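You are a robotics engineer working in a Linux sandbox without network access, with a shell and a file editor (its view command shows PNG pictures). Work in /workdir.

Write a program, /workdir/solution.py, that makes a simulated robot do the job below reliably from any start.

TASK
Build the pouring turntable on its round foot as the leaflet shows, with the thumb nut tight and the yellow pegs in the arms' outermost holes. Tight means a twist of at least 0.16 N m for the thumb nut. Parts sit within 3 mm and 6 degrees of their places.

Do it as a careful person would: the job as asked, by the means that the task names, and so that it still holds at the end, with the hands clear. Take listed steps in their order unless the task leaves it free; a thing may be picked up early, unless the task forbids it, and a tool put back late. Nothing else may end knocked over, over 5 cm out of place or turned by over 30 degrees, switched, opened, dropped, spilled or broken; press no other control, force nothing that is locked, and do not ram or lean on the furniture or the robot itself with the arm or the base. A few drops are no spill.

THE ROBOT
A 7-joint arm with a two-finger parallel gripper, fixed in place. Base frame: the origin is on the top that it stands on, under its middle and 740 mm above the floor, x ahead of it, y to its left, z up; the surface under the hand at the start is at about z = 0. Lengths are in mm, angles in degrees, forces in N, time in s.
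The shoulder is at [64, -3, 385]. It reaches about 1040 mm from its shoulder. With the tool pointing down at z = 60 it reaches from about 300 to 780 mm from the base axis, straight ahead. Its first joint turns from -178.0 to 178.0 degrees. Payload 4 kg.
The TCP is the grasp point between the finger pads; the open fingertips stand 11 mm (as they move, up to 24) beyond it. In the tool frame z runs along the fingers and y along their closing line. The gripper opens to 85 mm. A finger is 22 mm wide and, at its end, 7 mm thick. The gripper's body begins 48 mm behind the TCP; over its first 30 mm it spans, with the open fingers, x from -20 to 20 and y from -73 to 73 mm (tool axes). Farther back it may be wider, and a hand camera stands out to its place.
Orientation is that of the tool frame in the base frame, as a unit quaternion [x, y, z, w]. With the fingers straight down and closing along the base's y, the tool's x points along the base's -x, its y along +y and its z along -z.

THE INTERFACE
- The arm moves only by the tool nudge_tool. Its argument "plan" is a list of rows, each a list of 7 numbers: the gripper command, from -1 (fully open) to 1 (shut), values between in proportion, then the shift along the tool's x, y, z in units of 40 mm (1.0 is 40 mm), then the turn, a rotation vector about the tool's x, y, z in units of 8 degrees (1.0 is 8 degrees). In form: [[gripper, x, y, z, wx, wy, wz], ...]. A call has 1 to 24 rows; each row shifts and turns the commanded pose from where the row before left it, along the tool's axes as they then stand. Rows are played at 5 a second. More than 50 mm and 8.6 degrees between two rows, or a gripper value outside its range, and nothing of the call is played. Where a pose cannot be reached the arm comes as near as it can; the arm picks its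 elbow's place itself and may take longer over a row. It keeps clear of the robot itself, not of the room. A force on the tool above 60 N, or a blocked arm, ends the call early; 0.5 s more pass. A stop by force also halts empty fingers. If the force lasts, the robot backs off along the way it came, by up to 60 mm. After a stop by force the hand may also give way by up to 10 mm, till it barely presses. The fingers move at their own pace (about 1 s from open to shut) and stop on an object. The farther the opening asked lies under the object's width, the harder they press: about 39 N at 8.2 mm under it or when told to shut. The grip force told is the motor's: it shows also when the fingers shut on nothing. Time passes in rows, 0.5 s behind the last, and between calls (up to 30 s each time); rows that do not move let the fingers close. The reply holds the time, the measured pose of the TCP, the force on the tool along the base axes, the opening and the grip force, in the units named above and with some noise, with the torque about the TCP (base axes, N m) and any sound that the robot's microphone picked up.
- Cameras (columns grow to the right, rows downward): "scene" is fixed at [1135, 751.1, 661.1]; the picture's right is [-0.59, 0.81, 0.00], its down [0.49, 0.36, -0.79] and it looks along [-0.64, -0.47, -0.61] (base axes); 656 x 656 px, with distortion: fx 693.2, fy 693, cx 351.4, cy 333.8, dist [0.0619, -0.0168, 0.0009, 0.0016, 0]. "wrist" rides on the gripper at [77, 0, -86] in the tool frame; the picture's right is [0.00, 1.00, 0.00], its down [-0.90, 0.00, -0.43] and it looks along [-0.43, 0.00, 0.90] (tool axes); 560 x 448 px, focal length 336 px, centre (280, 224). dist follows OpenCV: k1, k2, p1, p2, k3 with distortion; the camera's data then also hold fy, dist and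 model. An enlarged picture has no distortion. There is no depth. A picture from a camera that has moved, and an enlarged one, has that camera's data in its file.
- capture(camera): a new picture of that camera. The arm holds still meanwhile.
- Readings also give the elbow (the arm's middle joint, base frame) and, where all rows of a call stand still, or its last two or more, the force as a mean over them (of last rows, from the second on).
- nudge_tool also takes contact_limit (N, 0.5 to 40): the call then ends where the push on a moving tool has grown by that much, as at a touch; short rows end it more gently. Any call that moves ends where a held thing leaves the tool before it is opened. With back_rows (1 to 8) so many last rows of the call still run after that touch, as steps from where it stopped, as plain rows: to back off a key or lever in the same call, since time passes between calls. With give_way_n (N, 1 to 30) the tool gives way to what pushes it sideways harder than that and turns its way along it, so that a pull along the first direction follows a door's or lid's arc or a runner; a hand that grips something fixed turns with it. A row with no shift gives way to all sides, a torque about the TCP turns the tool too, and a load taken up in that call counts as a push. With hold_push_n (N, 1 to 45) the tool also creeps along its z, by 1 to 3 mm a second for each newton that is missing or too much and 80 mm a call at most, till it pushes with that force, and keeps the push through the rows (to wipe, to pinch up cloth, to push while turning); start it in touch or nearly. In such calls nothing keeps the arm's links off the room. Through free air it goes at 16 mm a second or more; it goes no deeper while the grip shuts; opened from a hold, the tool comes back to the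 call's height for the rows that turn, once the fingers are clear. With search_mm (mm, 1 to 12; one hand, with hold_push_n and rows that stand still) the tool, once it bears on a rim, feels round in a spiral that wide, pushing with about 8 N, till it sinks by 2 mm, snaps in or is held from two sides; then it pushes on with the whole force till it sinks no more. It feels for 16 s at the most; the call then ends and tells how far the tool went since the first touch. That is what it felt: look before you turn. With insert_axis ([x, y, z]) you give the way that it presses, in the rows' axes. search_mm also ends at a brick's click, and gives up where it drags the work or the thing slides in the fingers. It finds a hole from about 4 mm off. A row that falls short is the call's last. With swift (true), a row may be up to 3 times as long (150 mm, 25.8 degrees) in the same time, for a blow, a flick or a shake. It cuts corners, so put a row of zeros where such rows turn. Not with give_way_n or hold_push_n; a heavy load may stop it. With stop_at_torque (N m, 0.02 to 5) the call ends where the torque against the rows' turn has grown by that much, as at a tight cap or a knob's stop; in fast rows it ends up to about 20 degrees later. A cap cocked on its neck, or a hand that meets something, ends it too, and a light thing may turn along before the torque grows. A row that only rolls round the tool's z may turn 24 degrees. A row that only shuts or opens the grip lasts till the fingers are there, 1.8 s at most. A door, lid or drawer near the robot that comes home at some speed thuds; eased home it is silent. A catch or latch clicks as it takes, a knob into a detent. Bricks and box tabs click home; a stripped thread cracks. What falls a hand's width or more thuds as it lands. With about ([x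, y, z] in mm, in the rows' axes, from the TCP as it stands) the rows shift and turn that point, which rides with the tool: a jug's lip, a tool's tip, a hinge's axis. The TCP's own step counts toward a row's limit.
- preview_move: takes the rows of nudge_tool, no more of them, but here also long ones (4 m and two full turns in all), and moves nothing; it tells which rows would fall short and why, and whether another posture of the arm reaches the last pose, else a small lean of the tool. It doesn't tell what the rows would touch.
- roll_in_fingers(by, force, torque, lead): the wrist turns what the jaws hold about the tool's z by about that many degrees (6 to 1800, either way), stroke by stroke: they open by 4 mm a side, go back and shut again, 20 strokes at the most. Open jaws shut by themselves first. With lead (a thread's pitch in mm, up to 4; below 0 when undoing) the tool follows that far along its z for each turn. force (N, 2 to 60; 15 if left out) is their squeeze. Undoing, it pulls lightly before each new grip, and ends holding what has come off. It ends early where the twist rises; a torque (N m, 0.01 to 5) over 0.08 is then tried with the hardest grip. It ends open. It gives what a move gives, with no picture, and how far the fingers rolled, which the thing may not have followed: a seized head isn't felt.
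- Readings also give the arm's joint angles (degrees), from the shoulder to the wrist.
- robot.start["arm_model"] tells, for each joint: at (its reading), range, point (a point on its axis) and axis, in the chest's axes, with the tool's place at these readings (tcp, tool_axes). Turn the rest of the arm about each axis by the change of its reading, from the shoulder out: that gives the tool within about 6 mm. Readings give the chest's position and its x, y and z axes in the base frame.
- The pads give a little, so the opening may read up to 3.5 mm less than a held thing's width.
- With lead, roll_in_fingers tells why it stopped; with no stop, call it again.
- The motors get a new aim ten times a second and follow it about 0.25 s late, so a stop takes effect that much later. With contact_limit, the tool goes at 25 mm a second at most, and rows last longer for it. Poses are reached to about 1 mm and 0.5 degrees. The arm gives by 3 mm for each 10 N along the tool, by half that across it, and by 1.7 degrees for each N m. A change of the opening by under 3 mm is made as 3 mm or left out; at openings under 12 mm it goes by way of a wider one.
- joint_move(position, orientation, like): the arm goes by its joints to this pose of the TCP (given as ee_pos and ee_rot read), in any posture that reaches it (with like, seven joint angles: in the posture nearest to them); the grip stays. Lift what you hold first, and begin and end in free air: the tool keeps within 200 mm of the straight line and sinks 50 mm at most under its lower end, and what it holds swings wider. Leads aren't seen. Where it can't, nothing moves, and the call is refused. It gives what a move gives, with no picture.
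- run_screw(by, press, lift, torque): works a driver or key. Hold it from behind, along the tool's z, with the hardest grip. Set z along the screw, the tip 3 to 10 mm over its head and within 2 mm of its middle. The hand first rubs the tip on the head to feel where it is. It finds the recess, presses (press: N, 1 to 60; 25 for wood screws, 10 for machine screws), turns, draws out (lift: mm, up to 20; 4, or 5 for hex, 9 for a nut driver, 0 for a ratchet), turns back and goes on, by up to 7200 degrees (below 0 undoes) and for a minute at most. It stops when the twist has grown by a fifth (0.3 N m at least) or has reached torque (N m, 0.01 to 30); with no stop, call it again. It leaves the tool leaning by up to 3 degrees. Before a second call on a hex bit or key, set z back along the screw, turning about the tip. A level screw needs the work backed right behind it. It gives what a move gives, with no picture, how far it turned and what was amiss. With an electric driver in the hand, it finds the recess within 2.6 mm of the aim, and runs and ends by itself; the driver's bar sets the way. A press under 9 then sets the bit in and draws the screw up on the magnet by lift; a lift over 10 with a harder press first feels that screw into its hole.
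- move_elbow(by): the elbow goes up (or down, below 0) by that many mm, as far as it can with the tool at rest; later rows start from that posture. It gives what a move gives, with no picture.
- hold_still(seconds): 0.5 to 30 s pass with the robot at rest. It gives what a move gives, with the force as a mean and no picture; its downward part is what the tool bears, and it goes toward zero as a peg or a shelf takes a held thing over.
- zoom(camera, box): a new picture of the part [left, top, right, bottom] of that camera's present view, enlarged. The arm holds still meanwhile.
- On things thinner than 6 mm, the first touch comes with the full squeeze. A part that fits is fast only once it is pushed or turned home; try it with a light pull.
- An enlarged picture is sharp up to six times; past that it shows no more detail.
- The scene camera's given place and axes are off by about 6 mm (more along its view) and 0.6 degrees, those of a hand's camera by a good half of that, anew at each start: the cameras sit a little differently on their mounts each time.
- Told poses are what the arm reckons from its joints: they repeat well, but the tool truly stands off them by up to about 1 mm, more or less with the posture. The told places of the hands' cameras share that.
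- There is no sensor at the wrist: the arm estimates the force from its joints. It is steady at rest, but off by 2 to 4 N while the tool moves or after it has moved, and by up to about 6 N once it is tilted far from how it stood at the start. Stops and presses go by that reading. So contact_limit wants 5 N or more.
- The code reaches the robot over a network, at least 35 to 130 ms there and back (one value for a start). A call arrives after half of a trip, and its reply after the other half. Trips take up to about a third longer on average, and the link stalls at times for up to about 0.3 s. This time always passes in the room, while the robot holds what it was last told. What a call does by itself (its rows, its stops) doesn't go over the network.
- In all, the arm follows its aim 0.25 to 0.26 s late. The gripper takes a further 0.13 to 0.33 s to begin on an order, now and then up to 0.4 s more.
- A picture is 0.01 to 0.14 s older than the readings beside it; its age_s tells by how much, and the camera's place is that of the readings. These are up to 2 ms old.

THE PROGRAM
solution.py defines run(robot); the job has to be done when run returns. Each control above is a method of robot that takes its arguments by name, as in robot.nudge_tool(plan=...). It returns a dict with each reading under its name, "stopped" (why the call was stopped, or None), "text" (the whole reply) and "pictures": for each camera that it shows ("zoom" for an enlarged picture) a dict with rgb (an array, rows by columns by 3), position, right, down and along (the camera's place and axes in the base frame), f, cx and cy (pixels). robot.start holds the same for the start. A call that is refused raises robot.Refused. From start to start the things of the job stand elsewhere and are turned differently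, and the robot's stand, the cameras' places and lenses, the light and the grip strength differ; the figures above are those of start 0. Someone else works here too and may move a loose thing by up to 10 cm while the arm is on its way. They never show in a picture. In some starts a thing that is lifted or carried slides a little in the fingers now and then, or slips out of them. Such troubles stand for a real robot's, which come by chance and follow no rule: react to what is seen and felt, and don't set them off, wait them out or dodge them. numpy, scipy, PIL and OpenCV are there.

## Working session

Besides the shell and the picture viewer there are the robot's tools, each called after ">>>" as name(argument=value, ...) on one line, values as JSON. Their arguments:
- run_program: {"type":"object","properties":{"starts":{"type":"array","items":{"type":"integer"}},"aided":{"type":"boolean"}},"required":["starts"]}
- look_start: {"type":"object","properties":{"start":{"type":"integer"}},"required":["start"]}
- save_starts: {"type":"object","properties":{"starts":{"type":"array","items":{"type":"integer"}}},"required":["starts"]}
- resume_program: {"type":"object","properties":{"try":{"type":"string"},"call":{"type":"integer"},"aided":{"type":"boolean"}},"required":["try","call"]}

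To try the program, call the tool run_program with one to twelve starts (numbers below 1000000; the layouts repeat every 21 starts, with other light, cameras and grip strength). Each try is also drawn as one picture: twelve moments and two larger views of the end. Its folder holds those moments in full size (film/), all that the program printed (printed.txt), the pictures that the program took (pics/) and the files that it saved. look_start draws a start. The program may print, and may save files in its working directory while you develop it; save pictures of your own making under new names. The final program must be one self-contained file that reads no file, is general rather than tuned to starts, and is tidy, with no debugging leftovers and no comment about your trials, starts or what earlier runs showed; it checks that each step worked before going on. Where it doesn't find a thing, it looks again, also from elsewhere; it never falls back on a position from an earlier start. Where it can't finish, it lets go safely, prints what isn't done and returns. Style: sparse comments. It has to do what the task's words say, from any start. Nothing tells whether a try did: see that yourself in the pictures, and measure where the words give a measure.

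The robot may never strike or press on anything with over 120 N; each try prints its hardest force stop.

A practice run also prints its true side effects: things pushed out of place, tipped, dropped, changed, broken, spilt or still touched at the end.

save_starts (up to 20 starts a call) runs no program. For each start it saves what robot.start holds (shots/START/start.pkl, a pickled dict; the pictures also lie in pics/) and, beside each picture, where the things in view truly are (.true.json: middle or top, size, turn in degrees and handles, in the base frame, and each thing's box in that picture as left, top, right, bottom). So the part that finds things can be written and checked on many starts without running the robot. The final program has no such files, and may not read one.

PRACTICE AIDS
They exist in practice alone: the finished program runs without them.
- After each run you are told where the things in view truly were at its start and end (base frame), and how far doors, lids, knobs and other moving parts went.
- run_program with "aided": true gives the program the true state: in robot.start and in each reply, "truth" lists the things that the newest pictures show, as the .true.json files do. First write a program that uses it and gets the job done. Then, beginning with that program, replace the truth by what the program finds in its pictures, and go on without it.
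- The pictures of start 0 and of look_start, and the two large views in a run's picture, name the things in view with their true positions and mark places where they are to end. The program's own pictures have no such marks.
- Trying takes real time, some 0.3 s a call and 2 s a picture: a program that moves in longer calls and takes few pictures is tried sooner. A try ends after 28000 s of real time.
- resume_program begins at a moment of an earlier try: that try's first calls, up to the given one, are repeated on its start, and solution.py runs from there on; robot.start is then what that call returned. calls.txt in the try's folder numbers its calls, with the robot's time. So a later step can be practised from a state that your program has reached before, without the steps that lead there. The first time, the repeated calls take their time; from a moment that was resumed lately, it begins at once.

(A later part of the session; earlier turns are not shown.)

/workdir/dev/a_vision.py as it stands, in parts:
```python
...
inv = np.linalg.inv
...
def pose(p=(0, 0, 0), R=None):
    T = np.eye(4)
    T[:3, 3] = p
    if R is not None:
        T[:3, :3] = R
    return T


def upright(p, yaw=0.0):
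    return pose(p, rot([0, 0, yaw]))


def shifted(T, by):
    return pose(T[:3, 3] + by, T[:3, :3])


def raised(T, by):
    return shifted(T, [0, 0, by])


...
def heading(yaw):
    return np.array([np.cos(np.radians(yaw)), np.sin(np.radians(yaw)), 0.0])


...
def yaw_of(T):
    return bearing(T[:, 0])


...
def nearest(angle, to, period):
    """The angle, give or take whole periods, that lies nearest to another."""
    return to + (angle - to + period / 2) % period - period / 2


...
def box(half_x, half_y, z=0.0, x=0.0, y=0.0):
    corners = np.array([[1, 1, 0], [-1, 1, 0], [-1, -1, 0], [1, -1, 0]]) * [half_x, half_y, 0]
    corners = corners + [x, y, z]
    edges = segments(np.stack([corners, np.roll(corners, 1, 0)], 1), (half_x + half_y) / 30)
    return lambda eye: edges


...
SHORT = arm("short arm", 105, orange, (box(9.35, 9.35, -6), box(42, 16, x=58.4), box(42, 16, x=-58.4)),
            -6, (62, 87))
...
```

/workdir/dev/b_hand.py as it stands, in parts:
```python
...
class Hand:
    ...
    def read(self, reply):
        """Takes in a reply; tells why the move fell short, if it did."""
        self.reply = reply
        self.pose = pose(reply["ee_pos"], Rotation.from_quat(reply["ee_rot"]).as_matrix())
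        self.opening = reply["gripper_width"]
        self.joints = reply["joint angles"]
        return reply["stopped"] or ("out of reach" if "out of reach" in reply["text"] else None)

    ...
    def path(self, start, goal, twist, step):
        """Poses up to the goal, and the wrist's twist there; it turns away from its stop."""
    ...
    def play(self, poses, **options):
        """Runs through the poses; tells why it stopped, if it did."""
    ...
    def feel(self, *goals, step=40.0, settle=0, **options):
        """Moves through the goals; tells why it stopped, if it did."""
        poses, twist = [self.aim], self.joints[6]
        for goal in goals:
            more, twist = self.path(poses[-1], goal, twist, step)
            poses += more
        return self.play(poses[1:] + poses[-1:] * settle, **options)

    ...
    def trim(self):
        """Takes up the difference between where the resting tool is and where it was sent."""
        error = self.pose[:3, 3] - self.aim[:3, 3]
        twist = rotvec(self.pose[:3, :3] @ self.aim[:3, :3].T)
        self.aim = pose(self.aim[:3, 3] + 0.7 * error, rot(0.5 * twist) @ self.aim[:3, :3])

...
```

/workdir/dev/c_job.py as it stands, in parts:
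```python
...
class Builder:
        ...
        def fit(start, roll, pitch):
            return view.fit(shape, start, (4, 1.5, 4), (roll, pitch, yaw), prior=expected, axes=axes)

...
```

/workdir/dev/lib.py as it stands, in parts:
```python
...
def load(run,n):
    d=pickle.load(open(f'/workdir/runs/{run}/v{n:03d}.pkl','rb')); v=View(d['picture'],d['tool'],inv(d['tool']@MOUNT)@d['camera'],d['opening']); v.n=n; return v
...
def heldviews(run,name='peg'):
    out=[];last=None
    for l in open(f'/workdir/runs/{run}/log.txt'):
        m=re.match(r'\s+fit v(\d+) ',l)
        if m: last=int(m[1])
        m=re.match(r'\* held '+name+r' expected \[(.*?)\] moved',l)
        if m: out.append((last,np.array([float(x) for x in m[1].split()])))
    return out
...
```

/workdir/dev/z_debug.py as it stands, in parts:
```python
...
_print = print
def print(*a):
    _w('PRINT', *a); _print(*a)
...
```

```bash
cd /workdir; for s in 1 2; do echo == $s; grep -E '^\*|PRINT' runs/014_start$s/log.txt | cut -c1-200; done
```

```text
== 1
* ==== install brass spacer state_0.pkl t 0.0
* calibration [  0.04  -1.46  -4.53   0.15   0.1    0.05 451.68 271.25 104.  ] [ 0.01 -0.01  0.01 -0.08  0.05  0.1  -0.07 -0.01]
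* picked brass spacer 22.8 [-0.3  -0.55  0.15] lean 0.0 bend 20.4 part [197.5 422.5  21.1]
* held brass spacer expected [ 0.7   0.   14.35] moved [ 0.77 -0.04 -1.44] [ 0. -0. -0.] 1.0
* down brass spacer 0 left [ 0.6   0.18 20.28] short 9.1 True
* down brass spacer 1 left [ 0.23 -0.26  9.38] short 9.1 False
* placed brass spacer [ 0.07  0.27 -1.  ] 0.75 [0.64 0.65 0.96]
* ==== install thrust bearing state_1.pkl t 51.3
* picked thrust bearing 35.2 [0.3  0.28 0.32] lean 0.0 bend 10.2 part [200.6 352.6  20. ]
* held thrust bearing expected [-0.4   0.   14.56] moved [ 0.66 -0.08 -1.59] [-0.  0. -0.] 0.97
* down thrust bearing 0 left [ 0.7   0.16 49.84] short 0 True
* down thrust bearing 1 left [ 0.16 -0.14  1.74] short 0 True
* placed thrust bearing [0.18 0.01 0.59] 0.69 [0.67 0.44 0.96]
* ==== install hub state_2.pkl t 80.9
* picked hub 18.0 [ 0.94 -0.34  0.42] lean 6.5 bend 9.4 part [204.3 262.8  46.1]
* held hub expected [-2.91  0.    5.18] moved [ 0.64 -0.03 -0.76] [ 0.   -0.   -0.81] 0.99
* down hub 0 left [-0.06  0.55  1.07] short 0 False
* placed hub [-0.2   0.55  0.24] 0.87 [0.74 0.79 0.94 0.88 1.  ]
* ==== install drip guard state_3.pkl t 109.7
* picked drip guard 40.0 [0.6  0.23 0.33] lean 10.0 bend 10.3 part [ 74.1 263.5  25. ]
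* held drip guard expected [-1.69  0.   14.56] moved [-0.07 -0.07  0.28] [0. 0. 0.] 1.0
* shank [-0.38  0.24  0.03] 0.02
* down drip guard 0 left [0.03 0.02 1.59] short 0 True
* down drip guard 1 left [ 0.13 -0.08  1.49] short 0 True
* placed drip guard [-0.15  0.42  0.35] 0.73 [0.68 0.52 1.  ]
* ==== install short arm state_4.pkl t 143.3
* picked short arm 32.0 [-0.3  -0.41  0.28] lean 0.0 bend 72.7 part [741.3 255.   21.1]
* held short arm expected [32.36  0.   13.93] moved [ 0.44 -0.09 -1.24] [-0.52  0.34 -0.05] 0.89
* shank [-0.14  0.44  0.1 ] 0.05
* down short arm 0 left [0.4  0.45 0.71] short 0 False
* placed short arm [-0.22  0.62  0.17] 0.8 [0.71 0.73 1.   0.53 0.67 1.    nan 1.  ]
* ==== install long arm state_5.pkl t 170.8
* picked long arm 32.4 [0.17 0.26 0.44] lean 2.5 bend 70.2 part [756. 254.  21.]
* held long arm expected [31.86  0.   14.5 ] moved [ 0.95  0.14 -1.42] [-0.68 -0.52 -0.43] 0.96
* shank [-0.11  0.35  0.27] -0.29
* down long arm 0 left [-0.16  0.27  1.47] short 0 True
* placed long arm [-0.22  0.75  0.74] 0.74 [1.   0.84 0.13 1.    nan  nan  nan]
* ==== install steel washer state_6.pkl t 213.4
* picked steel washer 30.0 [-0.06 -0.22  0.22] lean 0.0 bend 18.0 part [110.2 424.6  21.6]
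* held steel washer expected [ 0.3   0.   15.74] moved [-0.19 -0.07 -0.07] [-0. -0.  0.] 1.0
* down steel washer 0 left [ 0.22 -0.41  4.33] short 4.0 False
* placed steel washer [-0.01  0.48 -0.67] 0.81 [0.86 0.63 0.95]
* ==== install thumb nut state_7.pkl t 239.5
* picked thumb nut 30.0 [-0.24  0.67 -0.77] lean 0.0 bend 14.6 part [ 28.  404.9  23.1]
* held thumb nut expected [-0.67  0.   11.95] moved [ 0.88 -0.05 -0.72] [-0.  0.  0.] 0.9
* down thumb nut 0 left [-0.05  0.21  8.27] short 0 True
* placed thumb nut [ 0.25 -0.16  0.15] 0.82 [0.97 0.66]
* ==== install peg state_8.pkl t 443.7
* picked peg 18.0 [-0.12  0.08  1.47] lean 0.0 bend 51.1 part [647.3 222.6  56. ]
* held peg expected [ 0.08  0.   -3.23] moved [ 0.36 -0.09 -0.96] [-0.  0.  0.] 0.92
* down peg 0 left [-0.07 -0.07 -2.11] short 0 False
* placed peg [-0.43  0.18  1.27] 0.98 [0.99 1.   0.95 1.  ]
* ==== install peg state_9.pkl t 473.0
* picked peg 18.0 [0.28 0.23 0.36] lean 0.0 bend 48.0 part [648.6 162.7  56. ]
* held peg expected [-0.32  0.   -4.34] moved [ 0.96  0.02 -1.62] [0. 0. 0.] 0.97
* down peg 0 left [ 0.47  0.21 -1.73] short 0 False
* placed peg [ 0.45 -0.76  1.64] 0.98 [0.99 1.   0.95 1.  ]
* ==== install peg state_10.pkl t 496.1
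* picked peg 17.6 [ 0.26 -0.34  0.04] lean 0.0 bend 61.6 part [644.7 343.   57.6]
* held peg expected [-0.05  0.   -4.66] moved [ 0.17 -0.1   0.06] [-0.  0. -0.] 0.94
* down peg 0 left [ 0.46  0.1  -2.9 ] short 0 False
* placed peg [0.18 0.1  1.22] 0.98 [0.98 1.   0.95 1.  ]
* ==== install peg state_11.pkl t 520.2
* picked peg 18.0 [ 0.12 -0.41 -0.22] lean 0.0 bend 55.7 part [646.4 283.4  57.5]
* held peg expected [ 0.07  0.   -4.92] moved [-0.27 -0.08  0.12] [-0.  0.  0.] 0.93
* down peg 0 left [ 0.38  0.61 -2.69] short 0 False
* placed peg [-0.53 -0.5   1.79] 0.99 [0.97 1.   1.   1.  ]
PRINT The turntable is built.
== 2
* ==== install brass spacer state_0.pkl t 0.0
* calibration [  0.96  -0.96  -0.27   0.02  -0.1   -0.06 409.21 260.65 104.  ] [-0.01 -0.   -0.04  0.09 -0.02 -0.14  0.07  0.05]
* picked brass spacer 22.7 [ 0.23 -0.09 -0.36] lean 0.0 bend 19.5 part [229.3 405.   21.1]
* held brass spacer expected [-0.01  0.   13.84] moved [ 0.36 -0.04 -0.95] [ 0. -0. -0.] 1.0
* down brass spacer 0 left [-0.09  0.17  8.71] short 9.1 False
* placed brass spacer [-0.1   0.35  0.19] 0.83 [0.67 0.85 0.98]
* ==== install thrust bearing state_1.pkl t 46.6
* picked thrust bearing 34.3 [-0.03 -0.55 -1.09] lean 0.5 bend 9.9 part [220.7 335.5  20. ]
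* held thrust bearing expected [ 0.41  0.   13.15] moved [ 0.48 -0.03 -1.02] [ 0. -0. -0.] 1.0
* down thrust bearing 0 left [ 0.83  0.25 46.46] short 0 True
* down thrust bearing 1 left [ 0.06 -0.22  1.16] short 0 True
* placed thrust bearing [-0.33  0.07  1.17] 0.84 [0.71 0.95 0.85]
* ==== install hub state_2.pkl t 75.7
* picked hub 18.1 [-0.24 -0.25  0.17] lean 8.5 bend 9.7 part [209.8 246.2  46.1]
* held hub expected [-2.64  0.    5.28] moved [-0.11 -0.07 -0.23] [ 0.   -0.   -0.05] 0.98
* down hub 0 left [0.38 0.17 0.32] short 0 False
* placed hub [ 0.23  0.34 -0.23] 0.94 [0.9  0.82 0.97 1.   1.  ]
* ==== install drip guard state_3.pkl t 105.7
* picked drip guard 39.7 [0.1  0.16 0.13] lean 9.5 bend 9.7 part [ 81.3 266.8  23. ]
* held drip guard expected [-1.64  0.   14.23] moved [ 1.09 -0.05 -1.68] [ 0.  -0.   0.1] 1.0
* shank [0.48 0.16 0.1 ] 0.17
* down drip guard 0 left [-0.22  0.02  1.4 ] short 0 True
* placed drip guard [ 0.04 -0.    0.79] 0.56 [0.63 0.04 1.  ]
* ==== install short arm state_4.pkl t 135.4
* picked short arm 32.1 [ 0.18 -0.03  0.26] lean 1.5 bend 70.8 part [748.1 250.5  21. ]
* held short arm expected [32.1   0.   13.99] moved [ 0.44  0.14 -0.72] [ 0.02 -1.09 -0.06] 0.85
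* shank [ 0.17 -0.11  0.17] -0.25
* down short arm 0 left [0.69 0.04 1.14] short 0 True
* placed short arm [ 0.45 -0.15  0.24] 0.8 [0.78 1.   1.   0.4  0.47 0.93  nan 1.  ]
* ==== install long arm state_5.pkl t 165.1
* picked long arm 32.1 [-0.11  0.37  0.57] lean 2.5 bend 69.8 part [753.5 250.1  21. ]
* held long arm expected [31.59  0.   14.7 ] moved [-0.12  0.36 -0.68] [ 0.11 -1.33 -0.1 ] 0.99
* shank [ 0.28 -0.03  0.08] -0.01
* down long arm 0 left [ 1.01 -0.15  6.75] short 0 True
* down long arm 1 left [0.71 0.15 6.85] short 0 True
* down long arm 2 left [-0.14  0.64  6.75] short 0 True
* down long arm 3 left [0.26 0.57 7.35] short 0 True
* down long arm 4 left [0.7  0.4  6.75] short 0 True
* down long arm 5 left [ 0.32 -0.59  6.75] short 0 True
* down long arm 6 left [ 0.12 -0.47  6.85] short 0 True
* down long arm 7 left [ 0.19  0.07 11.45] short 0 True
PRINT long arm: the long arm did not go down
* held long arm expected [31.48  0.36 14.02] moved [-0.11 -0.04 -0.45] [ 0.27  0.86 -0.14] 0.98
* shank [ 0.24 -0.1   0.01] -0.94
* down long arm 0 left [-0.1   0.23  6.72] short 0 True
* down long arm 1 left [0.7  0.23 6.92] short 0 True
* down long arm 2 left [0.16 0.62 6.82] short 0 True
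* down long arm 3 left [0.04 0.03 6.82] short 0 True
* down long arm 4 left [-0.6   0.77  6.72] short 0 True
* down long arm 5 left [0.61 0.69 7.22] short 0 True
* down long arm 6 left [-0.38  0.53  6.62] short 0 True
* down long arm 7 left [ 0.29  0.32 12.12] short 0 True
PRINT long arm: the long arm did not go down
* held long arm expected [31.37  0.32 13.56] moved [ 0.   -0.05 -0.08] [-0.44 -0.15 -0.09] 0.97
* shank [0.33 0.22 0.11] -1.76
* down long arm 0 left [ 0.06 -0.05  6.28] short 0 True
* down long arm 1 left [-0.04 -0.05  5.78] short 0 True
* down long arm 2 left [-0.38 -0.45  6.68] short 0 True
* down long arm 3 left [ 0.09  0.04 10.68] short 0 True
* down long arm 4 left [ 0.06 -0.92  6.68] short 0 True
* down long arm 5 left [-0.05 -0.79  6.88] short 0 True
* down long arm 6 left [-0.22 -0.23  6.78] short 0 True
* down long arm 7 left [ 0.14 -0.48  6.78] short 0 True
PRINT long arm: the long arm did not go down
* held long arm expected [31.37  0.28 13.49] moved [-0.1  -0.01 -0.14] [0.16 0.57 0.03] 0.98
* shank [0.08 0.28 0.2 ] -2.05
* down long arm 0 left [-0.01  0.3   6.4 ] short 0 True
* down long arm 1 left [-0.01  0.3   6.8 ] short 0 True
* down long arm 2 left [0.25 0.41 6.8 ] short 0 True
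* down long arm 3 left [ 0.02 -0.11  0.9 ] short 0 True
* placed long arm [0.05 0.77 0.72] 0.68 [0.95 0.74 0.03 1.    nan  nan  nan]
* ==== install steel washer state_6.pkl t 303.3
* picked steel washer 30.0 [-0.31 -0.24 -0.39] lean 0.0 bend 18.0 part [143.6 420.5  20.1]
* held steel washer expected [ 0.26  0.   15.13] moved [ 0.39 -0.03 -0.94] [ 0. -0. -0.] 1.0
* down steel washer 0 left [-0.19  0.44  5.41] short 5.5 False
* placed steel washer [-0.1   0.26  0.66] 0.88 [0.79 1.   0.85]
* ==== install thumb nut state_7.pkl t 329.1
* picked thumb nut 29.7 [-0.25  0.24  0.37] lean 0.0 bend 16.0 part [ 59.6 415.7  23. ]
* held thumb nut expected [-0.24  0.   13.09] moved [ 0.16 -0.03 -0.69] [ 0. -0. -0.] 0.89
* down thumb nut 0 left [ 0.21 -0.05  8.1 ] short 0 True
* placed thumb nut [ 0.11 -0.05  0.2 ] 0.8 [0.97 0.63]
* ==== install peg state_8.pkl t 534.9
* picked peg 17.6 [ 0.25 -0.6  -0.7 ] lean 0.0 bend 50.2 part [665.  149.6  56. ]
* held peg expected [-0.1   0.   -5.41] moved [ 0.28  0.07 -0.62] [ 0. -0. -0.] 0.95
* down peg 0 left [ 0.26 -0.36 -1.58] short 0 False
* placed peg [-0.29 -0.08 -0.35] 0.97 [0.97 0.97 0.95 0.97]
* ==== install peg state_9.pkl t 563.2
* picked peg 18.1 [ 0.4  -0.4   0.39] lean 0.0 bend 52.0 part [657.6 208.9  56. ]
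* held peg expected [-0.24  0.   -4.31] moved [ 0.28 -0.03 -0.59] [0. 0. 0.] 0.96
* down peg 0 left [ 0.18  0.12 -1.4 ] short 0 False
* placed peg [ 1.06 -0.79  0.56] 0.98 [0.97 1.   0.97 0.97]
* ==== install peg state_10.pkl t 586.2
* picked peg 18.1 [-0.48  0.14  0.48] lean 0.0 bend 59.5 part [643.4 328.4  56. ]
* held peg expected [ 0.32  0.   -4.22] moved [ 0.14 -0.05 -0.61] [-0. -0.  0.] 0.96
* down peg 0 left [-0.08  0.   -1.78] short 0 False
* placed peg [1.23 0.73 0.25] 0.99 [0.97 1.   0.97 1.  ]
* ==== install peg state_11.pkl t 609.7
* picked peg 18.1 [0.22 0.52 0.28] lean 0.0 bend 55.0 part [650.3 268.7  56. ]
* held peg expected [-0.43  0.   -4.42] moved [ 0.37 -0.03 -0.98] [-0.  0.  0.] 0.96
* down peg 0 left [-0.13 -0.18 -2.3 ] short 0 False
* placed peg [-0.13 -1.56  1.18] 0.99 [0.98 1.   0.97 1.  ]
PRINT The turntable is built.
```

```bash
cd /workdir; awk '/install long arm/,/did not go down/' runs/014_start2/log.txt | cut -c1-230 | sed -n '20,75p'; grep -n 'shank\|hub.s top:' runs/014_start2/log.txt | cut -c1-170
```

```text
  >> t 189.1 [756.7, 218.5, 42.8] yaw 98 F [-0.6, 0.1, 0.4] w 42.1 j [16, 82, -2, 25, 2, 70, 80] 
  >> t 190.3 [756.6, 218.5, 34.7] yaw 98 F [-0.4, -0.2, 0.3] w 42.1 j [16, 82, -2, 24, 2, 70, 80] 
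  >> t 191.9 [756.9, 218.5, 35.3] yaw 98 F [-1.2, -0.9, -0.3] w 32.1 j [16, 82, -2, 24, 2, 70, 80] 
* picked long arm 32.1 [-0.11  0.37  0.57] lean 2.5 bend 69.8 part [753.5 250.1  21. ]
  >> t 193.3 [756.9, 218.4, 65.1] yaw 98 F [-0.2, -0.3, -2.5] w 32.1 j [16, 80, -2, 25, 2, 72, 80] 
  >> t 198.1 [371.2, 223.9, 144.1] yaw -8 F [-1.2, -0.3, -1.0] w 32.1 j [54, 36, 23, 117, -22, 31, -23] 
  [v41 t=198.1 real=222 off=[ 1.28 -0.11 -0.16] noise=0.036 light=167]
    scan v41 long arm: [402. 219. 130.]@170=0.32
    fit v41 long arm: [402.21 218.79 130.79] yaw 171.5 tilt 1.4 score 0.99 [0.99 0.97 1.    nan  nan  nan  nan]
    fit v41 long arm: [402.21 218.79 130.79] yaw 171.5 tilt 1.4 score 0.99 [0.99 0.97 1.    nan  nan  nan  nan]
    fit v41 long arm: [402.21 218.79 130.79] yaw 171.5 tilt 1.3 score 0.99 [1.   0.97 1.    nan  nan  nan  nan]
    fit v41 long arm: [402.21 218.79 130.79] yaw 171.5 tilt 1.4 score 0.99 [0.99 0.97 1.    nan  nan  nan  nan]
    scan v41 long arm: [402. 219. 131.]@170=0.32
    fit v41 long arm: [402.21 218.79 130.78] yaw 171.5 tilt 1.4 score 0.99 [0.99 0.97 1.    nan  nan  nan  nan]
* held long arm expected [31.59  0.   14.7 ] moved [-0.12  0.36 -0.68] [ 0.11 -1.33 -0.1 ] 0.99
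  [v42 t=198.1 real=223 off=[ 1.18 -0.   -0.06] noise=0.034 light=152]
    scan v42 spindle: [410. 261. 104.]@0=0.90
    fit v42 spindle: [409.75 261.09 104.  ] yaw -0.0 tilt 0.0 score 0.99 [1.   1.   1.   0.97]
  [v43 t=198.1 real=223 off=[ 1.19 -0.   -0.07] noise=0.036 light=151]
    scan v43 hub's top: [410. 261.  88.]@171=0.61
    fit v43 hub's top: [410.03 261.06  88.08] yaw 171.1 tilt 0.0 score 0.85 [0.8  0.89]
* shank [ 0.28 -0.03  0.08] -0.01
  >> t 200.7 [378.3, 266.6, 137.8] yaw -9 F [-1.1, -1.1, -2.8] w 32.1 j [59, 39, 24, 112, -22, 33, -29] 
  >> t 202.0 [378.1, 267.0, 132.1] yaw -9 F [-1.2, -0.2, -1.5] w 32.1 j [58, 40, 24, 112, -23, 32, -29] 
  >> t 204.4 [379.6, 266.7, 106.6] yaw -9 F [-1.4, -1.8, 0.5] w 32.1 j [57, 43, 21, 112, -24, 29, -27] !! ["stopped in row 9: the force on the tool changed by as much as was asked; the commanded pose now lies on the row's line, as
* down long arm 0 left [ 1.01 -0.15  6.75] short 0 True
  >> t 205.9 [379.1, 266.6, 111.7] yaw -8 F [-1.1, -0.7, -1.5] w 32.1 j [57, 42, 22, 112, -24, 29, -27] 
  >> t 207.2 [379.3, 267.0, 106.7] yaw -8 F [-0.9, -0.9, -0.4] w 32.1 j [56, 43, 21, 112, -24, 28, -27] !! ["stopped in row 4: the force on the tool changed by as much as was asked; the commanded pose now lies on the row's line, a
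* down long arm 1 left [0.71 0.15 6.85] short 0 True
  >> t 208.8 [379.0, 266.9, 111.4] yaw -9 F [-0.3, -1.0, -2.7] w 32.1 j [57, 42, 22, 112, -24, 29, -28] 
  >> t 210.1 [379.0, 267.1, 106.6] yaw -9 F [-0.6, -0.7, 0.5] w 32.1 j [57, 43, 21, 112, -24, 29, -28] !! ["stopped in row 4: the force on the tool changed by as much as was asked; the commanded pose now lies on the row's line, as
* down long arm 2 left [-0.14  0.64  6.75] short 0 True
  >> t 211.6 [378.5, 267.6, 111.9] yaw -9 F [-0.7, -0.5, -2.6] w 32.1 j [57, 42, 22, 112, -23, 29, -28] 
  >> t 212.8 [378.3, 267.8, 107.2] yaw -9 F [-1.3, -0.2, 0.0] w 32.1 j [57, 43, 22, 112, -24, 29, -28] !! ["stopped in row 3: the force on the tool changed by as much as was asked; the commanded pose now lies on the row's line, as
* down long arm 3 left [0.26 0.57 7.35] short 0 True
  >> t 214.3 [378.6, 266.7, 112.3] yaw -9 F [-1.3, -0.3, -2.2] w 32.1 j [57, 42, 22, 112, -23, 29, -28] 
  >> t 215.7 [378.9, 266.7, 106.6] yaw -9 F [-0.2, 0.7, -0.9] w 32.1 j [57, 43, 21, 112, -24, 28, -28] !! ["stopped in row 4: the force on the tool changed by as much as was asked; the commanded pose now lies on the row's line, as
* down long arm 4 left [0.7  0.4  6.75] short 0 True
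  >> t 217.2 [378.8, 267.4, 111.2] yaw -9 F [-0.6, 0.0, -3.0] w 32.1 j [57, 42, 22, 112, -23, 29, -28] 
  >> t 218.6 [379.3, 266.8, 106.6] yaw -9 F [0.4, -0.5, 0.4] w 32.1 j [57, 43, 21, 112, -24, 28, -28] !! ["stopped in row 4: the force on the tool changed by as much as was asked; the commanded pose now lies on the row's line, as 
* down long arm 5 left [ 0.32 -0.59  6.75] short 0 True
  >> t 220.1 [379.9, 266.3, 111.3] yaw -9 F [0.0, 0.4, -1.8] w 32.1 j [57, 42, 21, 112, -23, 29, -28] 
  >> t 221.4 [379.9, 266.2, 106.7] yaw -9 F [-0.2, 0.0, -0.1] w 32.1 j [56, 43, 21, 112, -24, 28, -28] !! ["stopped in row 4: the force on the tool changed by as much as was asked; the commanded pose now lies on the row's line, as
* down long arm 6 left [ 0.12 -0.47  6.85] short 0 True
  >> t 222.9 [377.9, 267.0, 112.5] yaw -9 F [-0.2, 0.0, -1.1] w 32.1 j [57, 42, 22, 112, -23, 30, -28] 
  >> t 224.1 [377.6, 267.1, 111.3] yaw -9 F [-1.8, 0.3, -0.7] w 32.1 j [57, 42, 21, 112, -23, 29, -28] !! ["stopped in row 3: the force on the tool changed by as much as was asked; the commanded pose now lies on the row's line, as
* down long arm 7 left [ 0.19  0.07 11.45] short 0 True
PRINT long arm: the long arm did not go down
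209:    scan v29 hub's top: [410. 261.  88.]@81=0.70
210:    fit v29 hub's top: [410.17 261.33  88.1 ] yaw 81.2 tilt 0.0 score 0.94 [0.93 0.96]
211:* shank [0.48 0.16 0.1 ] 0.17
278:    scan v36 hub's top: [409. 261.  88.]@81=0.70
279:    fit v36 hub's top: [409.36 260.73  88.17] yaw 81.2 tilt 0.0 score 0.84 [0.72 0.96]
280:* shank [ 0.17 -0.11  0.17] -0.25
332:    scan v43 hub's top: [410. 261.  88.]@171=0.61
333:    fit v43 hub's top: [410.03 261.06  88.08] yaw 171.1 tilt 0.0 score 0.85 [0.8  0.89]
334:* shank [ 0.28 -0.03  0.08] -0.01
376:    scan v46 hub's top: [410. 261.  88.]@171=0.65
377:    fit v46 hub's top: [410.01 261.03  88.01] yaw 170.1 tilt 0.0 score 0.91 [0.88 0.95]
378:* shank [ 0.24 -0.1   0.01] -0.94
420:    scan v49 hub's top: [410. 261.  88.]@170=0.62
421:    fit v49 hub's top: [410.02 261.17  88.11] yaw 169.3 tilt 0.0 score 0.88 [0.83 0.92]
422:* shank [0.33 0.22 0.11] -1.76
464:    scan v52 hub's top: [410. 261.  88.]@170=0.65
465:    fit v52 hub's top: [410.13 261.28  88.2 ] yaw 169.0 tilt 0.0 score 0.92 [0.91 0.93]
466:* shank [0.08 0.28 0.2 ] -2.05
```

```bash
cd /workdir; python3 - <<'E'
exec(open('/workdir/dev/lib.py').read())
ims=[]
for n in (41,43,52):
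    v=load('014_start2',n); ims.append(np.clip(v.rgb*1.2,0,255).astype(np.uint8))
Image.fromarray(np.hstack(ims)).save('/tmp/w.png')
E
grep -n 'fit v3[789] short' runs/014_start2/log.txt | cut -c1-150; grep -n '204.4\|165.1' runs/014_start2/calls.txt
```

```text
292:    fit v38 short arm: [409.93 260.68  87.24] yaw 81.1 tilt 0.0 score 0.80 [0.78 1.   1.   0.4  0.47 0.93  nan 1.  ]
110:110 165.1 s nudge_tool
133:133 204.4 s nudge_tool
```

View /tmp/w.png

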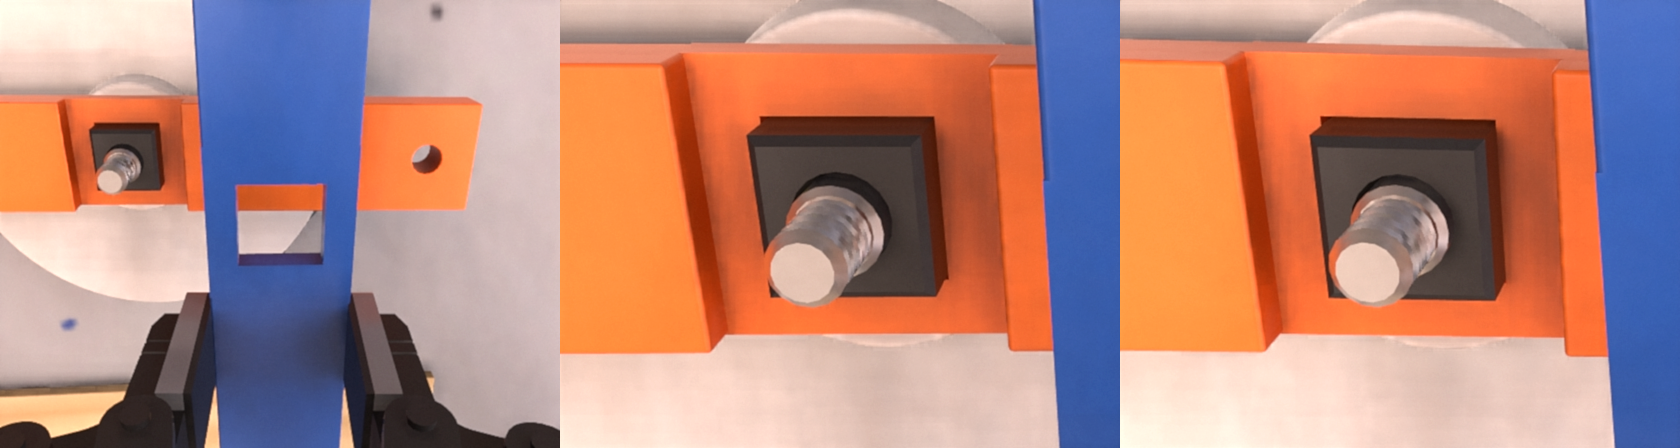

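```bash
cd /workdir; cat > dev/x2.py <<'E'
hand.aim = hand.pose; hand.command = 1.0
C = np.array([410.0, 261.06, 0])
T0 = shifted(hand.pose, [-1.01, 0.15, -6.75 + 2])
def at(dx, dy, z, yaw=0): return pose(C) @ upright([0,0,0], yaw) @ pose(-C) @ shifted(T0, [dx, dy, z])
def st(): return f"{(hand.pose - T0)[:3,3].round(1)} F{np.array(hand.reply['ft_force'])}"
for k, (dx, dy, yaw) in enumerate(((0,0,0), (0.6,0,0), (-0.6,0,0), (0,.6,0), (0,-.6,0), (0,0,1.2), (0,0,-1.2), (.7,.7,.7), (-.7,-.7,.7), (.7,-.7,-.7), (-.7,.7,-.7), (1.2,0,0))):
    if k:
        hand.feel(raised(hand.aim, 5), at(dx, dy, 16, yaw), step=3, settle=3); hand.trim()
        hand.feel(at(dx, dy, -2, yaw), step=4, settle=1, contact_limit=6)
    out = [f'{dx} {dy} {yaw}:', st()]
    for r in range(3):
        z = hand.pose[2,3] - T0[2,3]
        if z < 1.5: break
        hand.play([at(dx, dy, z - 2.5, yaw)] * 3); out += ['push', st()]
        ps = [shifted(at(dx, dy, z - 2.5, yaw + 1.5 * np.sin(i * 1.3)), heading(45 * i) * min(0.4 + 0.06 * i, 1.3)) for i in range(22)]
        hand.play(ps + [at(dx, dy, z - 2.5, yaw)] * 2); out += ['wiggle', st()]
        hand.feel(at(dx, dy, -2, yaw), step=4, settle=1, contact_limit=6); out += ['down', st()]
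    _print(*out)
todo.clear()
E
echo "/workdir/runs/014_start2/state_5.pkl /workdir/dev/x2.py" > dev/resume.txt
```

```text
(no output)
```

>>> resume_program(try="014_start2", call=133)

```text
start 2: the program ran to its end; ended at 424 s after 92 calls; force stops 0; side effects: sp long is still touched; picture: runs/015_start2/film.png
truly, at the start (base frame, mm): turntable foot middle [410.0, 261.0, 52.0], turned 151.0 degrees; brass spacer middle [229.0, 405.0, 15.0], turned 173.0 degrees; thrust bearing middle [221.0, 336.0, 15.0], turned 173.0 degrees; turntable hub middle [210.0, 246.0, 27.0], turned -167.0 degrees; drip guard middle [81.0, 267.0, 16.0], turned -177.0 degrees; short turntable arm middle [749.0, 250.0, 15.0], turned -83.0 degrees; long turntable arm middle [828.0, 260.0, 15.0], turned -83.0 degrees; steel washer middle [143.0, 421.0, 19.0], turned 173.0 degrees; canvas peg middle [643.0, 328.0, 34.0], turned -173.0 degrees; canvas peg middle [651.0, 269.0, 34.0], turned -173.0 degrees; canvas peg middle [658.0, 209.0, 34.0], turned -173.0 degrees; canvas peg middle [665.0, 150.0, 34.0], turned -173.0 degrees; thumb nut middle [59.0, 416.0, 16.0], turned 173.0 degrees; turntable leaflet middle [466.0, -66.0, 133.0], turned 174.0 degrees; parts board middle [739.0, 249.0, 12.0], turned -173.0 degrees
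truly, at the end (base frame, mm): turntable foot middle [410.0, 261.0, 52.0], turned 151.0 degrees; turntable hub middle [410.0, 261.0, 69.0], turned 171.0 degrees; drip guard middle [410.0, 261.0, 68.0], turned 169.0 degrees; short turntable arm middle [410.0, 261.0, 81.0], turned -98.0 degrees; long turntable arm middle [410.0, 261.0, 160.0], turned 170.0 degrees; steel washer middle [143.0, 421.0, 19.0], turned 173.0 degrees; canvas peg middle [643.0, 328.0, 34.0], turned -173.0 degrees; canvas peg middle [651.0, 269.0, 34.0], turned -173.0 degrees; canvas peg middle [658.0, 209.0, 34.0], turned -173.0 degrees; canvas peg middle [665.0, 150.0, 34.0], turned -173.0 degrees; thumb nut middle [59.0, 416.0, 16.0], turned 173.0 degrees; parts board middle [133.0, 316.0, 9.0], turned 173.0 degrees; turntable leaflet middle [466.0, -66.0, 133.0], turned 174.0 degrees; parts board middle [739.0, 249.0, 12.0], turned -173.0 degrees
 push [0.5 0.5 4.8] F[-2.1 -1.2  5.1] wiggle [0.1 0.4 1.8] F[-0.6 -1.6 -1.5] down [ 0.4  0.4 -0.9] F[-1.  -1.8  0. ]
0 -0.6 0: [ 0.9 -0.6 10.8] F[-0.8 -1.1  0.2] push [ 0.1 -1.1 10.4] F[-0.8 -1.1  3.9] wiggle [ 0.1 -0.8  7.4] F[-1.   0.3 -2.1] down [ 0.2 -0.7 -0.8] F[-0.3  0.   0.4]
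0 0 1.2: [ 0.4 -0.5  4.8] F[-0.2 -0.5  0.7] push [ 0.4 -0.3  4.6] F[-1.  -1.2  4.7] wiggle [ 0.6 -0.4  4.5] F[-1.6 -0.5  3.7] down [ 0.5 -0.3  4.5] F[-1.4  0.  -0.3] push [ 0.6 -0.1  4.5] F[-2.  -0.5  3.8] wiggle [ 0.7 -0.2  4.3] F[-2.  -1.4  4.2] down [ 0.6 -0.   4.4] F[-2.  -1.1  0.3] push [0.7 0.1 4.5] F[-2.8 -1.5  4.4] wiggle [ 0.9 -0.   4.5] F[-3.5 -1.2  4.6] down [0.7 0.2 4.5] F[-2.3 -0.7  0.4]
0 0 -1.2: [0.9 0.7 4.5] F[-2.1 -0.2 -0.4] push [1.1 1.2 4.5] F[-2.9 -0.4  3.7] wiggle [0.5 0.8 1.8] F[ 0.  -0.6 -0.9] down [ 0.5  0.8 -1. ] F[-1.  -1.4  3.2]
0.7 0.7 0.7: [0.8 0.5 4.8] F[-0.8 -0.7  0.2] push [0.9 0.7 4.6] F[-1.3 -1.2  4.4] wiggle [0.8 1.  4.3] F[-2.  -1.8  4. ] down [0.8 0.9 4.3] F[-1.3 -1.2  0.3] push [0.8 0.9 4.2] F[-2.2 -2.1  4.2] wiggle [1.1 1.  4.2] F[-3.6 -1.6  4.2] down [1.1 1.  4.2] F[-2.5 -1.  -0.5] push [1.1 1.  4.1] F[-3.4 -1.5  3.7] wiggle [1.4 2.  4.1] F[-3.4  0.1  5.5] down [1.3 2.  4.1] F[-1.3 -0.1 -1.1]
-0.7 -0.7 0.7: [-0.3 -0.   7.8] F[-1.  -0.1 -1.6] push [0.5 0.1 7.6] F[-1.3  0.5  3.6] wiggle [0.1 0.2 7.5] F[-0.8  0.3  4.2] down [-0.2  0.3  2.4] F[-1.9 -0.8  7.4] push [-0.1  0.2  2.4] F[-0.8  0.   4.7] wiggle [-0.3  0.1  2.4] F[-0.2  0.   4.8] down [-0.2  0.3  2. ] F[-1.5 -0.6  8. ] push [-0.1  0.2  2.1] F[-0.8 -0.4  6.1] wiggle [ 0.  -1.2 -1.9] F[-1.4  0.  -2. ] down [-0.2 -0.2 -2. ] F[-1.1 -0.3  0. ]
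0.7 -0.7 -0.7: [ 1.2 -0.   8.4] F[-0.9 -0.7 -2.2] push [ 0.4 -0.1  6.1] F[-0.2 -1.1 -2.2] wiggle [ 1.3 -0.5  5.6] F[-0.8 -0.8 -0.9] down [ 0.6 -0.   1.6] F[-0.6 -0.3 -1. ] push [ 0.4 -0.2  0.2] F[ 0.3 -0.2 -1. ] wiggle [ 0.7 -0.6 -0.5] F[-1.6 -0.8 -1. ] down [ 0.7 -0.7 -0.7] F[-1.  -1.  -0.8]
-0.7 0.7 -0.7: [-0.8  0.3  2.9] F[-0.3 -0.8 -2.4] push [-1.2  0.7  1.6] F[-0.8 -0.9  1.2] wiggle [-0.9  0.3 -0.4] F[ 0.  -1.1 -1.7] down [-0.5  0.5 -1.5] F[-1.  -1.1  1.8]
1.2 0 0: [ 0.9 -0.2  2.4] F[-1.1 -1.2  0.2] push [ 1.  -0.   2.2] F[-1.7 -1.8  4. ] wiggle [1.5 1.  2. ] F[-1.6 -0.8  4.9] down [1.6 1.  1.9] F[-3.2 -0.8  9. ] push [1.6 1.  1.9] F[-1.7  0.   6.5] wiggle [1.1 1.1 1.6] F[-2.7 -0.6  5.7] down [1.1 1.3 1.5] F[-3.3 -0.8  7.8] push [1.2 1.4 1.5] F[-2.8 -0.6  6. ] wiggle [1.  1.5 1.8] F[-4.6 -0.5  6.9] down [1.  1.4 1.8] F[-4.7  0.4  8.2]
left []
```

```bash
cd /workdir; cat runs/015_start2/printed.txt | sed 's/F\[[^]]*\]//g'; for r in 013_start0 013_start15 013_start1 013_start2 013_start3 013_start5 013_start6 013_start7 012_start0 012_start4 012_start9 012_start15; do echo $r; grep -E '^\* (down (long|short) arm|down drip)' runs/$r/log.txt | awk '{printf "%s ", $3; for(i=6;i<=NF;i++) if ($i=="short") printf "%s | ", $(i-1)} END{print ""}'; done
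```

```text
0 0 0: [ 1.  -0.1  4.8]  push [0.3 0.1 4.6]  wiggle [0.  0.2 4.4]  down [-0.1 -0.   4.6]  push [-0.1  0.1  4.5]  wiggle [0.  0.1 1.1]  down [ 0.  -0.2 -0.6] 
0.6 0 0: [ 0.8 -0.4  5. ]  push [ 0.7 -0.1  4.9]  wiggle [0.9 0.1 4.9]  down [ 0.8 -0.   4.9]  push [0.9 0.4 4.5]  wiggle [ 1.  -0.1  1.8]  down [ 1.  -0.1 -0.8] 
-0.6 0 0: [-0.1  0.1  3.5]  push [ 0.  -0.1  1.3]  wiggle [0.1 0.4 0.6]  down [ 0.3  0.3 -0.9] 
0 0.6 0: [0.5 0.5 4.8]  push [0.5 0.5 4.8]  wiggle [0.1 0.4 1.8]  down [ 0.4  0.4 -0.9] 
0 -0.6 0: [ 0.9 -0.6 10.8]  push [ 0.1 -1.1 10.4]  wiggle [ 0.1 -0.8  7.4]  down [ 0.2 -0.7 -0.8] 
0 0 1.2: [ 0.4 -0.5  4.8]  push [ 0.4 -0.3  4.6]  wiggle [ 0.6 -0.4  4.5]  down [ 0.5 -0.3  4.5]  push [ 0.6 -0.1  4.5]  wiggle [ 0.7 -0.2  4.3]  down [ 0.6 -0.   4.4]  push [0.7 0.1 4.5]  wiggle [ 0.9 -0.   4.5]  down [0.7 0.2 4.5] 
0 0 -1.2: [0.9 0.7 4.5]  push [1.1 1.2 4.5]  wiggle [0.5 0.8 1.8]  down [ 0.5  0.8 -1. ] 
0.7 0.7 0.7: [0.8 0.5 4.8]  push [0.9 0.7 4.6]  wiggle [0.8 1.  4.3]  down [0.8 0.9 4.3]  push [0.8 0.9 4.2]  wiggle [1.1 1.  4.2]  down [1.1 1.  4.2]  push [1.1 1.  4.1]  wiggle [1.4 2.  4.1]  down [1.3 2.  4.1] 
-0.7 -0.7 0.7: [-0.3 -0.   7.8]  push [0.5 0.1 7.6]  wiggle [0.1 0.2 7.5]  down [-0.2  0.3  2.4]  push [-0.1  0.2  2.4]  wiggle [-0.3  0.1  2.4]  down [-0.2  0.3  2. ]  push [-0.1  0.2  2.1]  wiggle [ 0.  -1.2 -1.9]  down [-0.2 -0.2 -2. ] 
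0.7 -0.7 -0.7: [ 1.2 -0.   8.4]  push [ 0.4 -0.1  6.1]  wiggle [ 1.3 -0.5  5.6]  down [ 0.6 -0.   1.6]  push [ 0.4 -0.2  0.2]  wiggle [ 0.7 -0.6 -0.5]  down [ 0.7 -0.7 -0.7] 
-0.7 0.7 -0.7: [-0.8  0.3  2.9]  push [-1.2  0.7  1.6]  wiggle [-0.9  0.3 -0.4]  down [-0.5  0.5 -1.5] 
1.2 0 0: [ 0.9 -0.2  2.4]  push [ 1.  -0.   2.2]  wiggle [1.5 1.  2. ]  down [1.6 1.  1.9]  push [1.6 1.  1.9]  wiggle [1.1 1.1 1.6]  down [1.1 1.3 1.5]  push [1.2 1.4 1.5]  wiggle [1.  1.5 1.8]  down [1.  1.4 1.8] 
left []
013_start0
drip 0.62] | short 0.68] | long 6.34] | long 6.34] | long 0.54] | long 0.41] | 
013_start15
drip 1.42] | short 1.99] | short 1.99] | short 1.36] | long 12.31] | long 6.41] | long 6.41] | long 6.31] | long 0.91] | 
013_start1
drip 1.33] | short ] | long ] | long ] | 
013_start2
drip 0.84] | short 0.36] | long 11.57] | long 0.67] | 
013_start3
drip 0.55] | short 0.14] | long 0.37] | 
013_start5
drip 0.29] | short -0.08] | long -0.03] | 
013_start6
drip 2.03] | drip 2.03] | short 1.69] | short 1.59] | long 5.77] | long 5.97] | long 0.97] | 
013_start7
drip ] | short -1.24] | long -1.39] | 
012_start0
drip -0.58] | 
012_start4
drip 0.53] | short -0.37] | long ] | 
012_start9
drip 28.07] | drip 27.67] | drip 27.67] | drip 13.77] | drip 12.17] | drip 2.27] | drip 1.37] | short 1.59] | short 1.59] | short 1.69] | short 1.39] | long ] | 
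012_start15
drip 0.48] | short 2.45] | short 1.15] | long 9.07] | long 6.07] | long 0.97] | 
```

```bash
cd /workdir; cat > dev/t10.py <<'E'
exec(open('/workdir/dev/lib.py').read())
import os
NOTCH = replace(SHORT, name='notch', edges=(box(42, 16, x=58.4), box(42, 16, x=-58.4), box(16.4, 16, -6)))
for run in sorted(glob.glob('/workdir/runs/01[234]_*')):
    run=os.path.basename(run); L=open(f'/workdir/runs/{run}/log.txt').read().split('\n'); long=False
    for i,l in enumerate(L):
        if l.startswith('* held '): long='long arm' in l
        m=re.match(r"\s+fit v(\d+) hub's top: \[(.*?)\] yaw (\S+)",l)
        if m and long:
            try: v=load(run,int(m[1]))
            except Exception as e: continue
            p=[float(x) for x in m[2].split()]; yaw=float(m[3])
            T=upright([p[0],p[1],87],yaw+90)
            f=v.fit(NOTCH,T,(.5,.5,.3),(0,0,3),reach=1.0)
            downs=[]
            for l2 in L[i+1:]:
                if l2.startswith('* down'): downs.append(l2.split('[')[1].split(']')[0].split()[-1])
                elif l2.startswith(('* held','* placed')): break
            print(run,m[1],(inv(upright([p[0],p[1],87],yaw))@f.pose)[:3,3],round(nearest(yaw_of(f.pose)-yaw-90,0,180),2),round(f.score,2),np.array(f.shares),downs)
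E
python3 dev/t10.py
```

```text
012_start15 38 [-0.28 -0.02 -0.23] 0.89 0.72 [0.4  1.   0.77] ['9.07', '6.07', '0.97']
012_start4 35 [-0.01 -0.28 -0.3 ] -0.14 0.78 [0.62 0.96 0.76] ['0.3']
012_start9 32 [-0.3  -0.21 -0.19] -0.06 0.82 [0.6  1.   0.86] ['0.2']
013_start0 43 [0.01 0.22 0.1 ] -0.14 0.86 [0.6  1.   0.97] ['6.34', '6.34', '0.54']
013_start0 48 [-0.43 -0.13  0.57] 0.5 0.82 [0.6  1.   0.85] ['0.41']
013_start1 43 [-0.29  0.24  0.49] 0.14 0.74 [0.4  1.   0.81] ['12.', '1.1']
013_start15 56 [-0.58  0.47  0.45] -0.23 0.76 [0.29 1.   0.98] ['12.31', '6.41', '6.41', '6.31', '0.91']
013_start2 43 [ 0.25 -0.15  0.49] 0.06 0.77 [0.48 1.   0.82] ['11.57', '0.67']
013_start3 43 [0.18 0.48 0.12] -0.02 0.86 [0.61 1.   0.98] ['0.37']
013_start5 46 [ 0.08 -0.33 -0.06] -0.15 0.83 [0.6  1.   0.88] ['-0.03']
013_start6 51 [-0.45  0.05 -0.24] -0.04 0.71 [0.38 1.   0.75] ['5.77', '5.97', '0.97']
013_start7 43 [-0.34  0.17 -0.16] -0.2 0.63 [0.6  0.77 0.53] ['-1.39']
014_start1 43 [-0.17 -0.25  0.71] 0.36 0.78 [0.54 1.   0.81] ['1.47']
014_start2 43 [-0.45  0.02  0.26] -0.1 0.62 [0.08 1.   0.77] ['6.75', '6.85', '6.75', '7.35', '6.75', '6.75', '6.85', '11.45']
014_start2 46 [0.1  0.15 0.41] 0.58 0.75 [0.46 1.   0.8 ] ['6.72', '6.92', '6.82', '6.82', '6.72', '7.22', '6.62', '12.12']
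014_start2 49 [-0.33 -0.15  0.11] -0.27 0.6 [0.04 1.   0.77] ['6.28', '5.78', '6.68', '10.68', '6.68', '6.88', '6.78', '6.78']
014_start2 52 [-0.47 -0.17  0.4 ] 0.18 0.72 [0.38 1.   0.8 ] ['6.4', '6.8', '6.8', '0.9']
```

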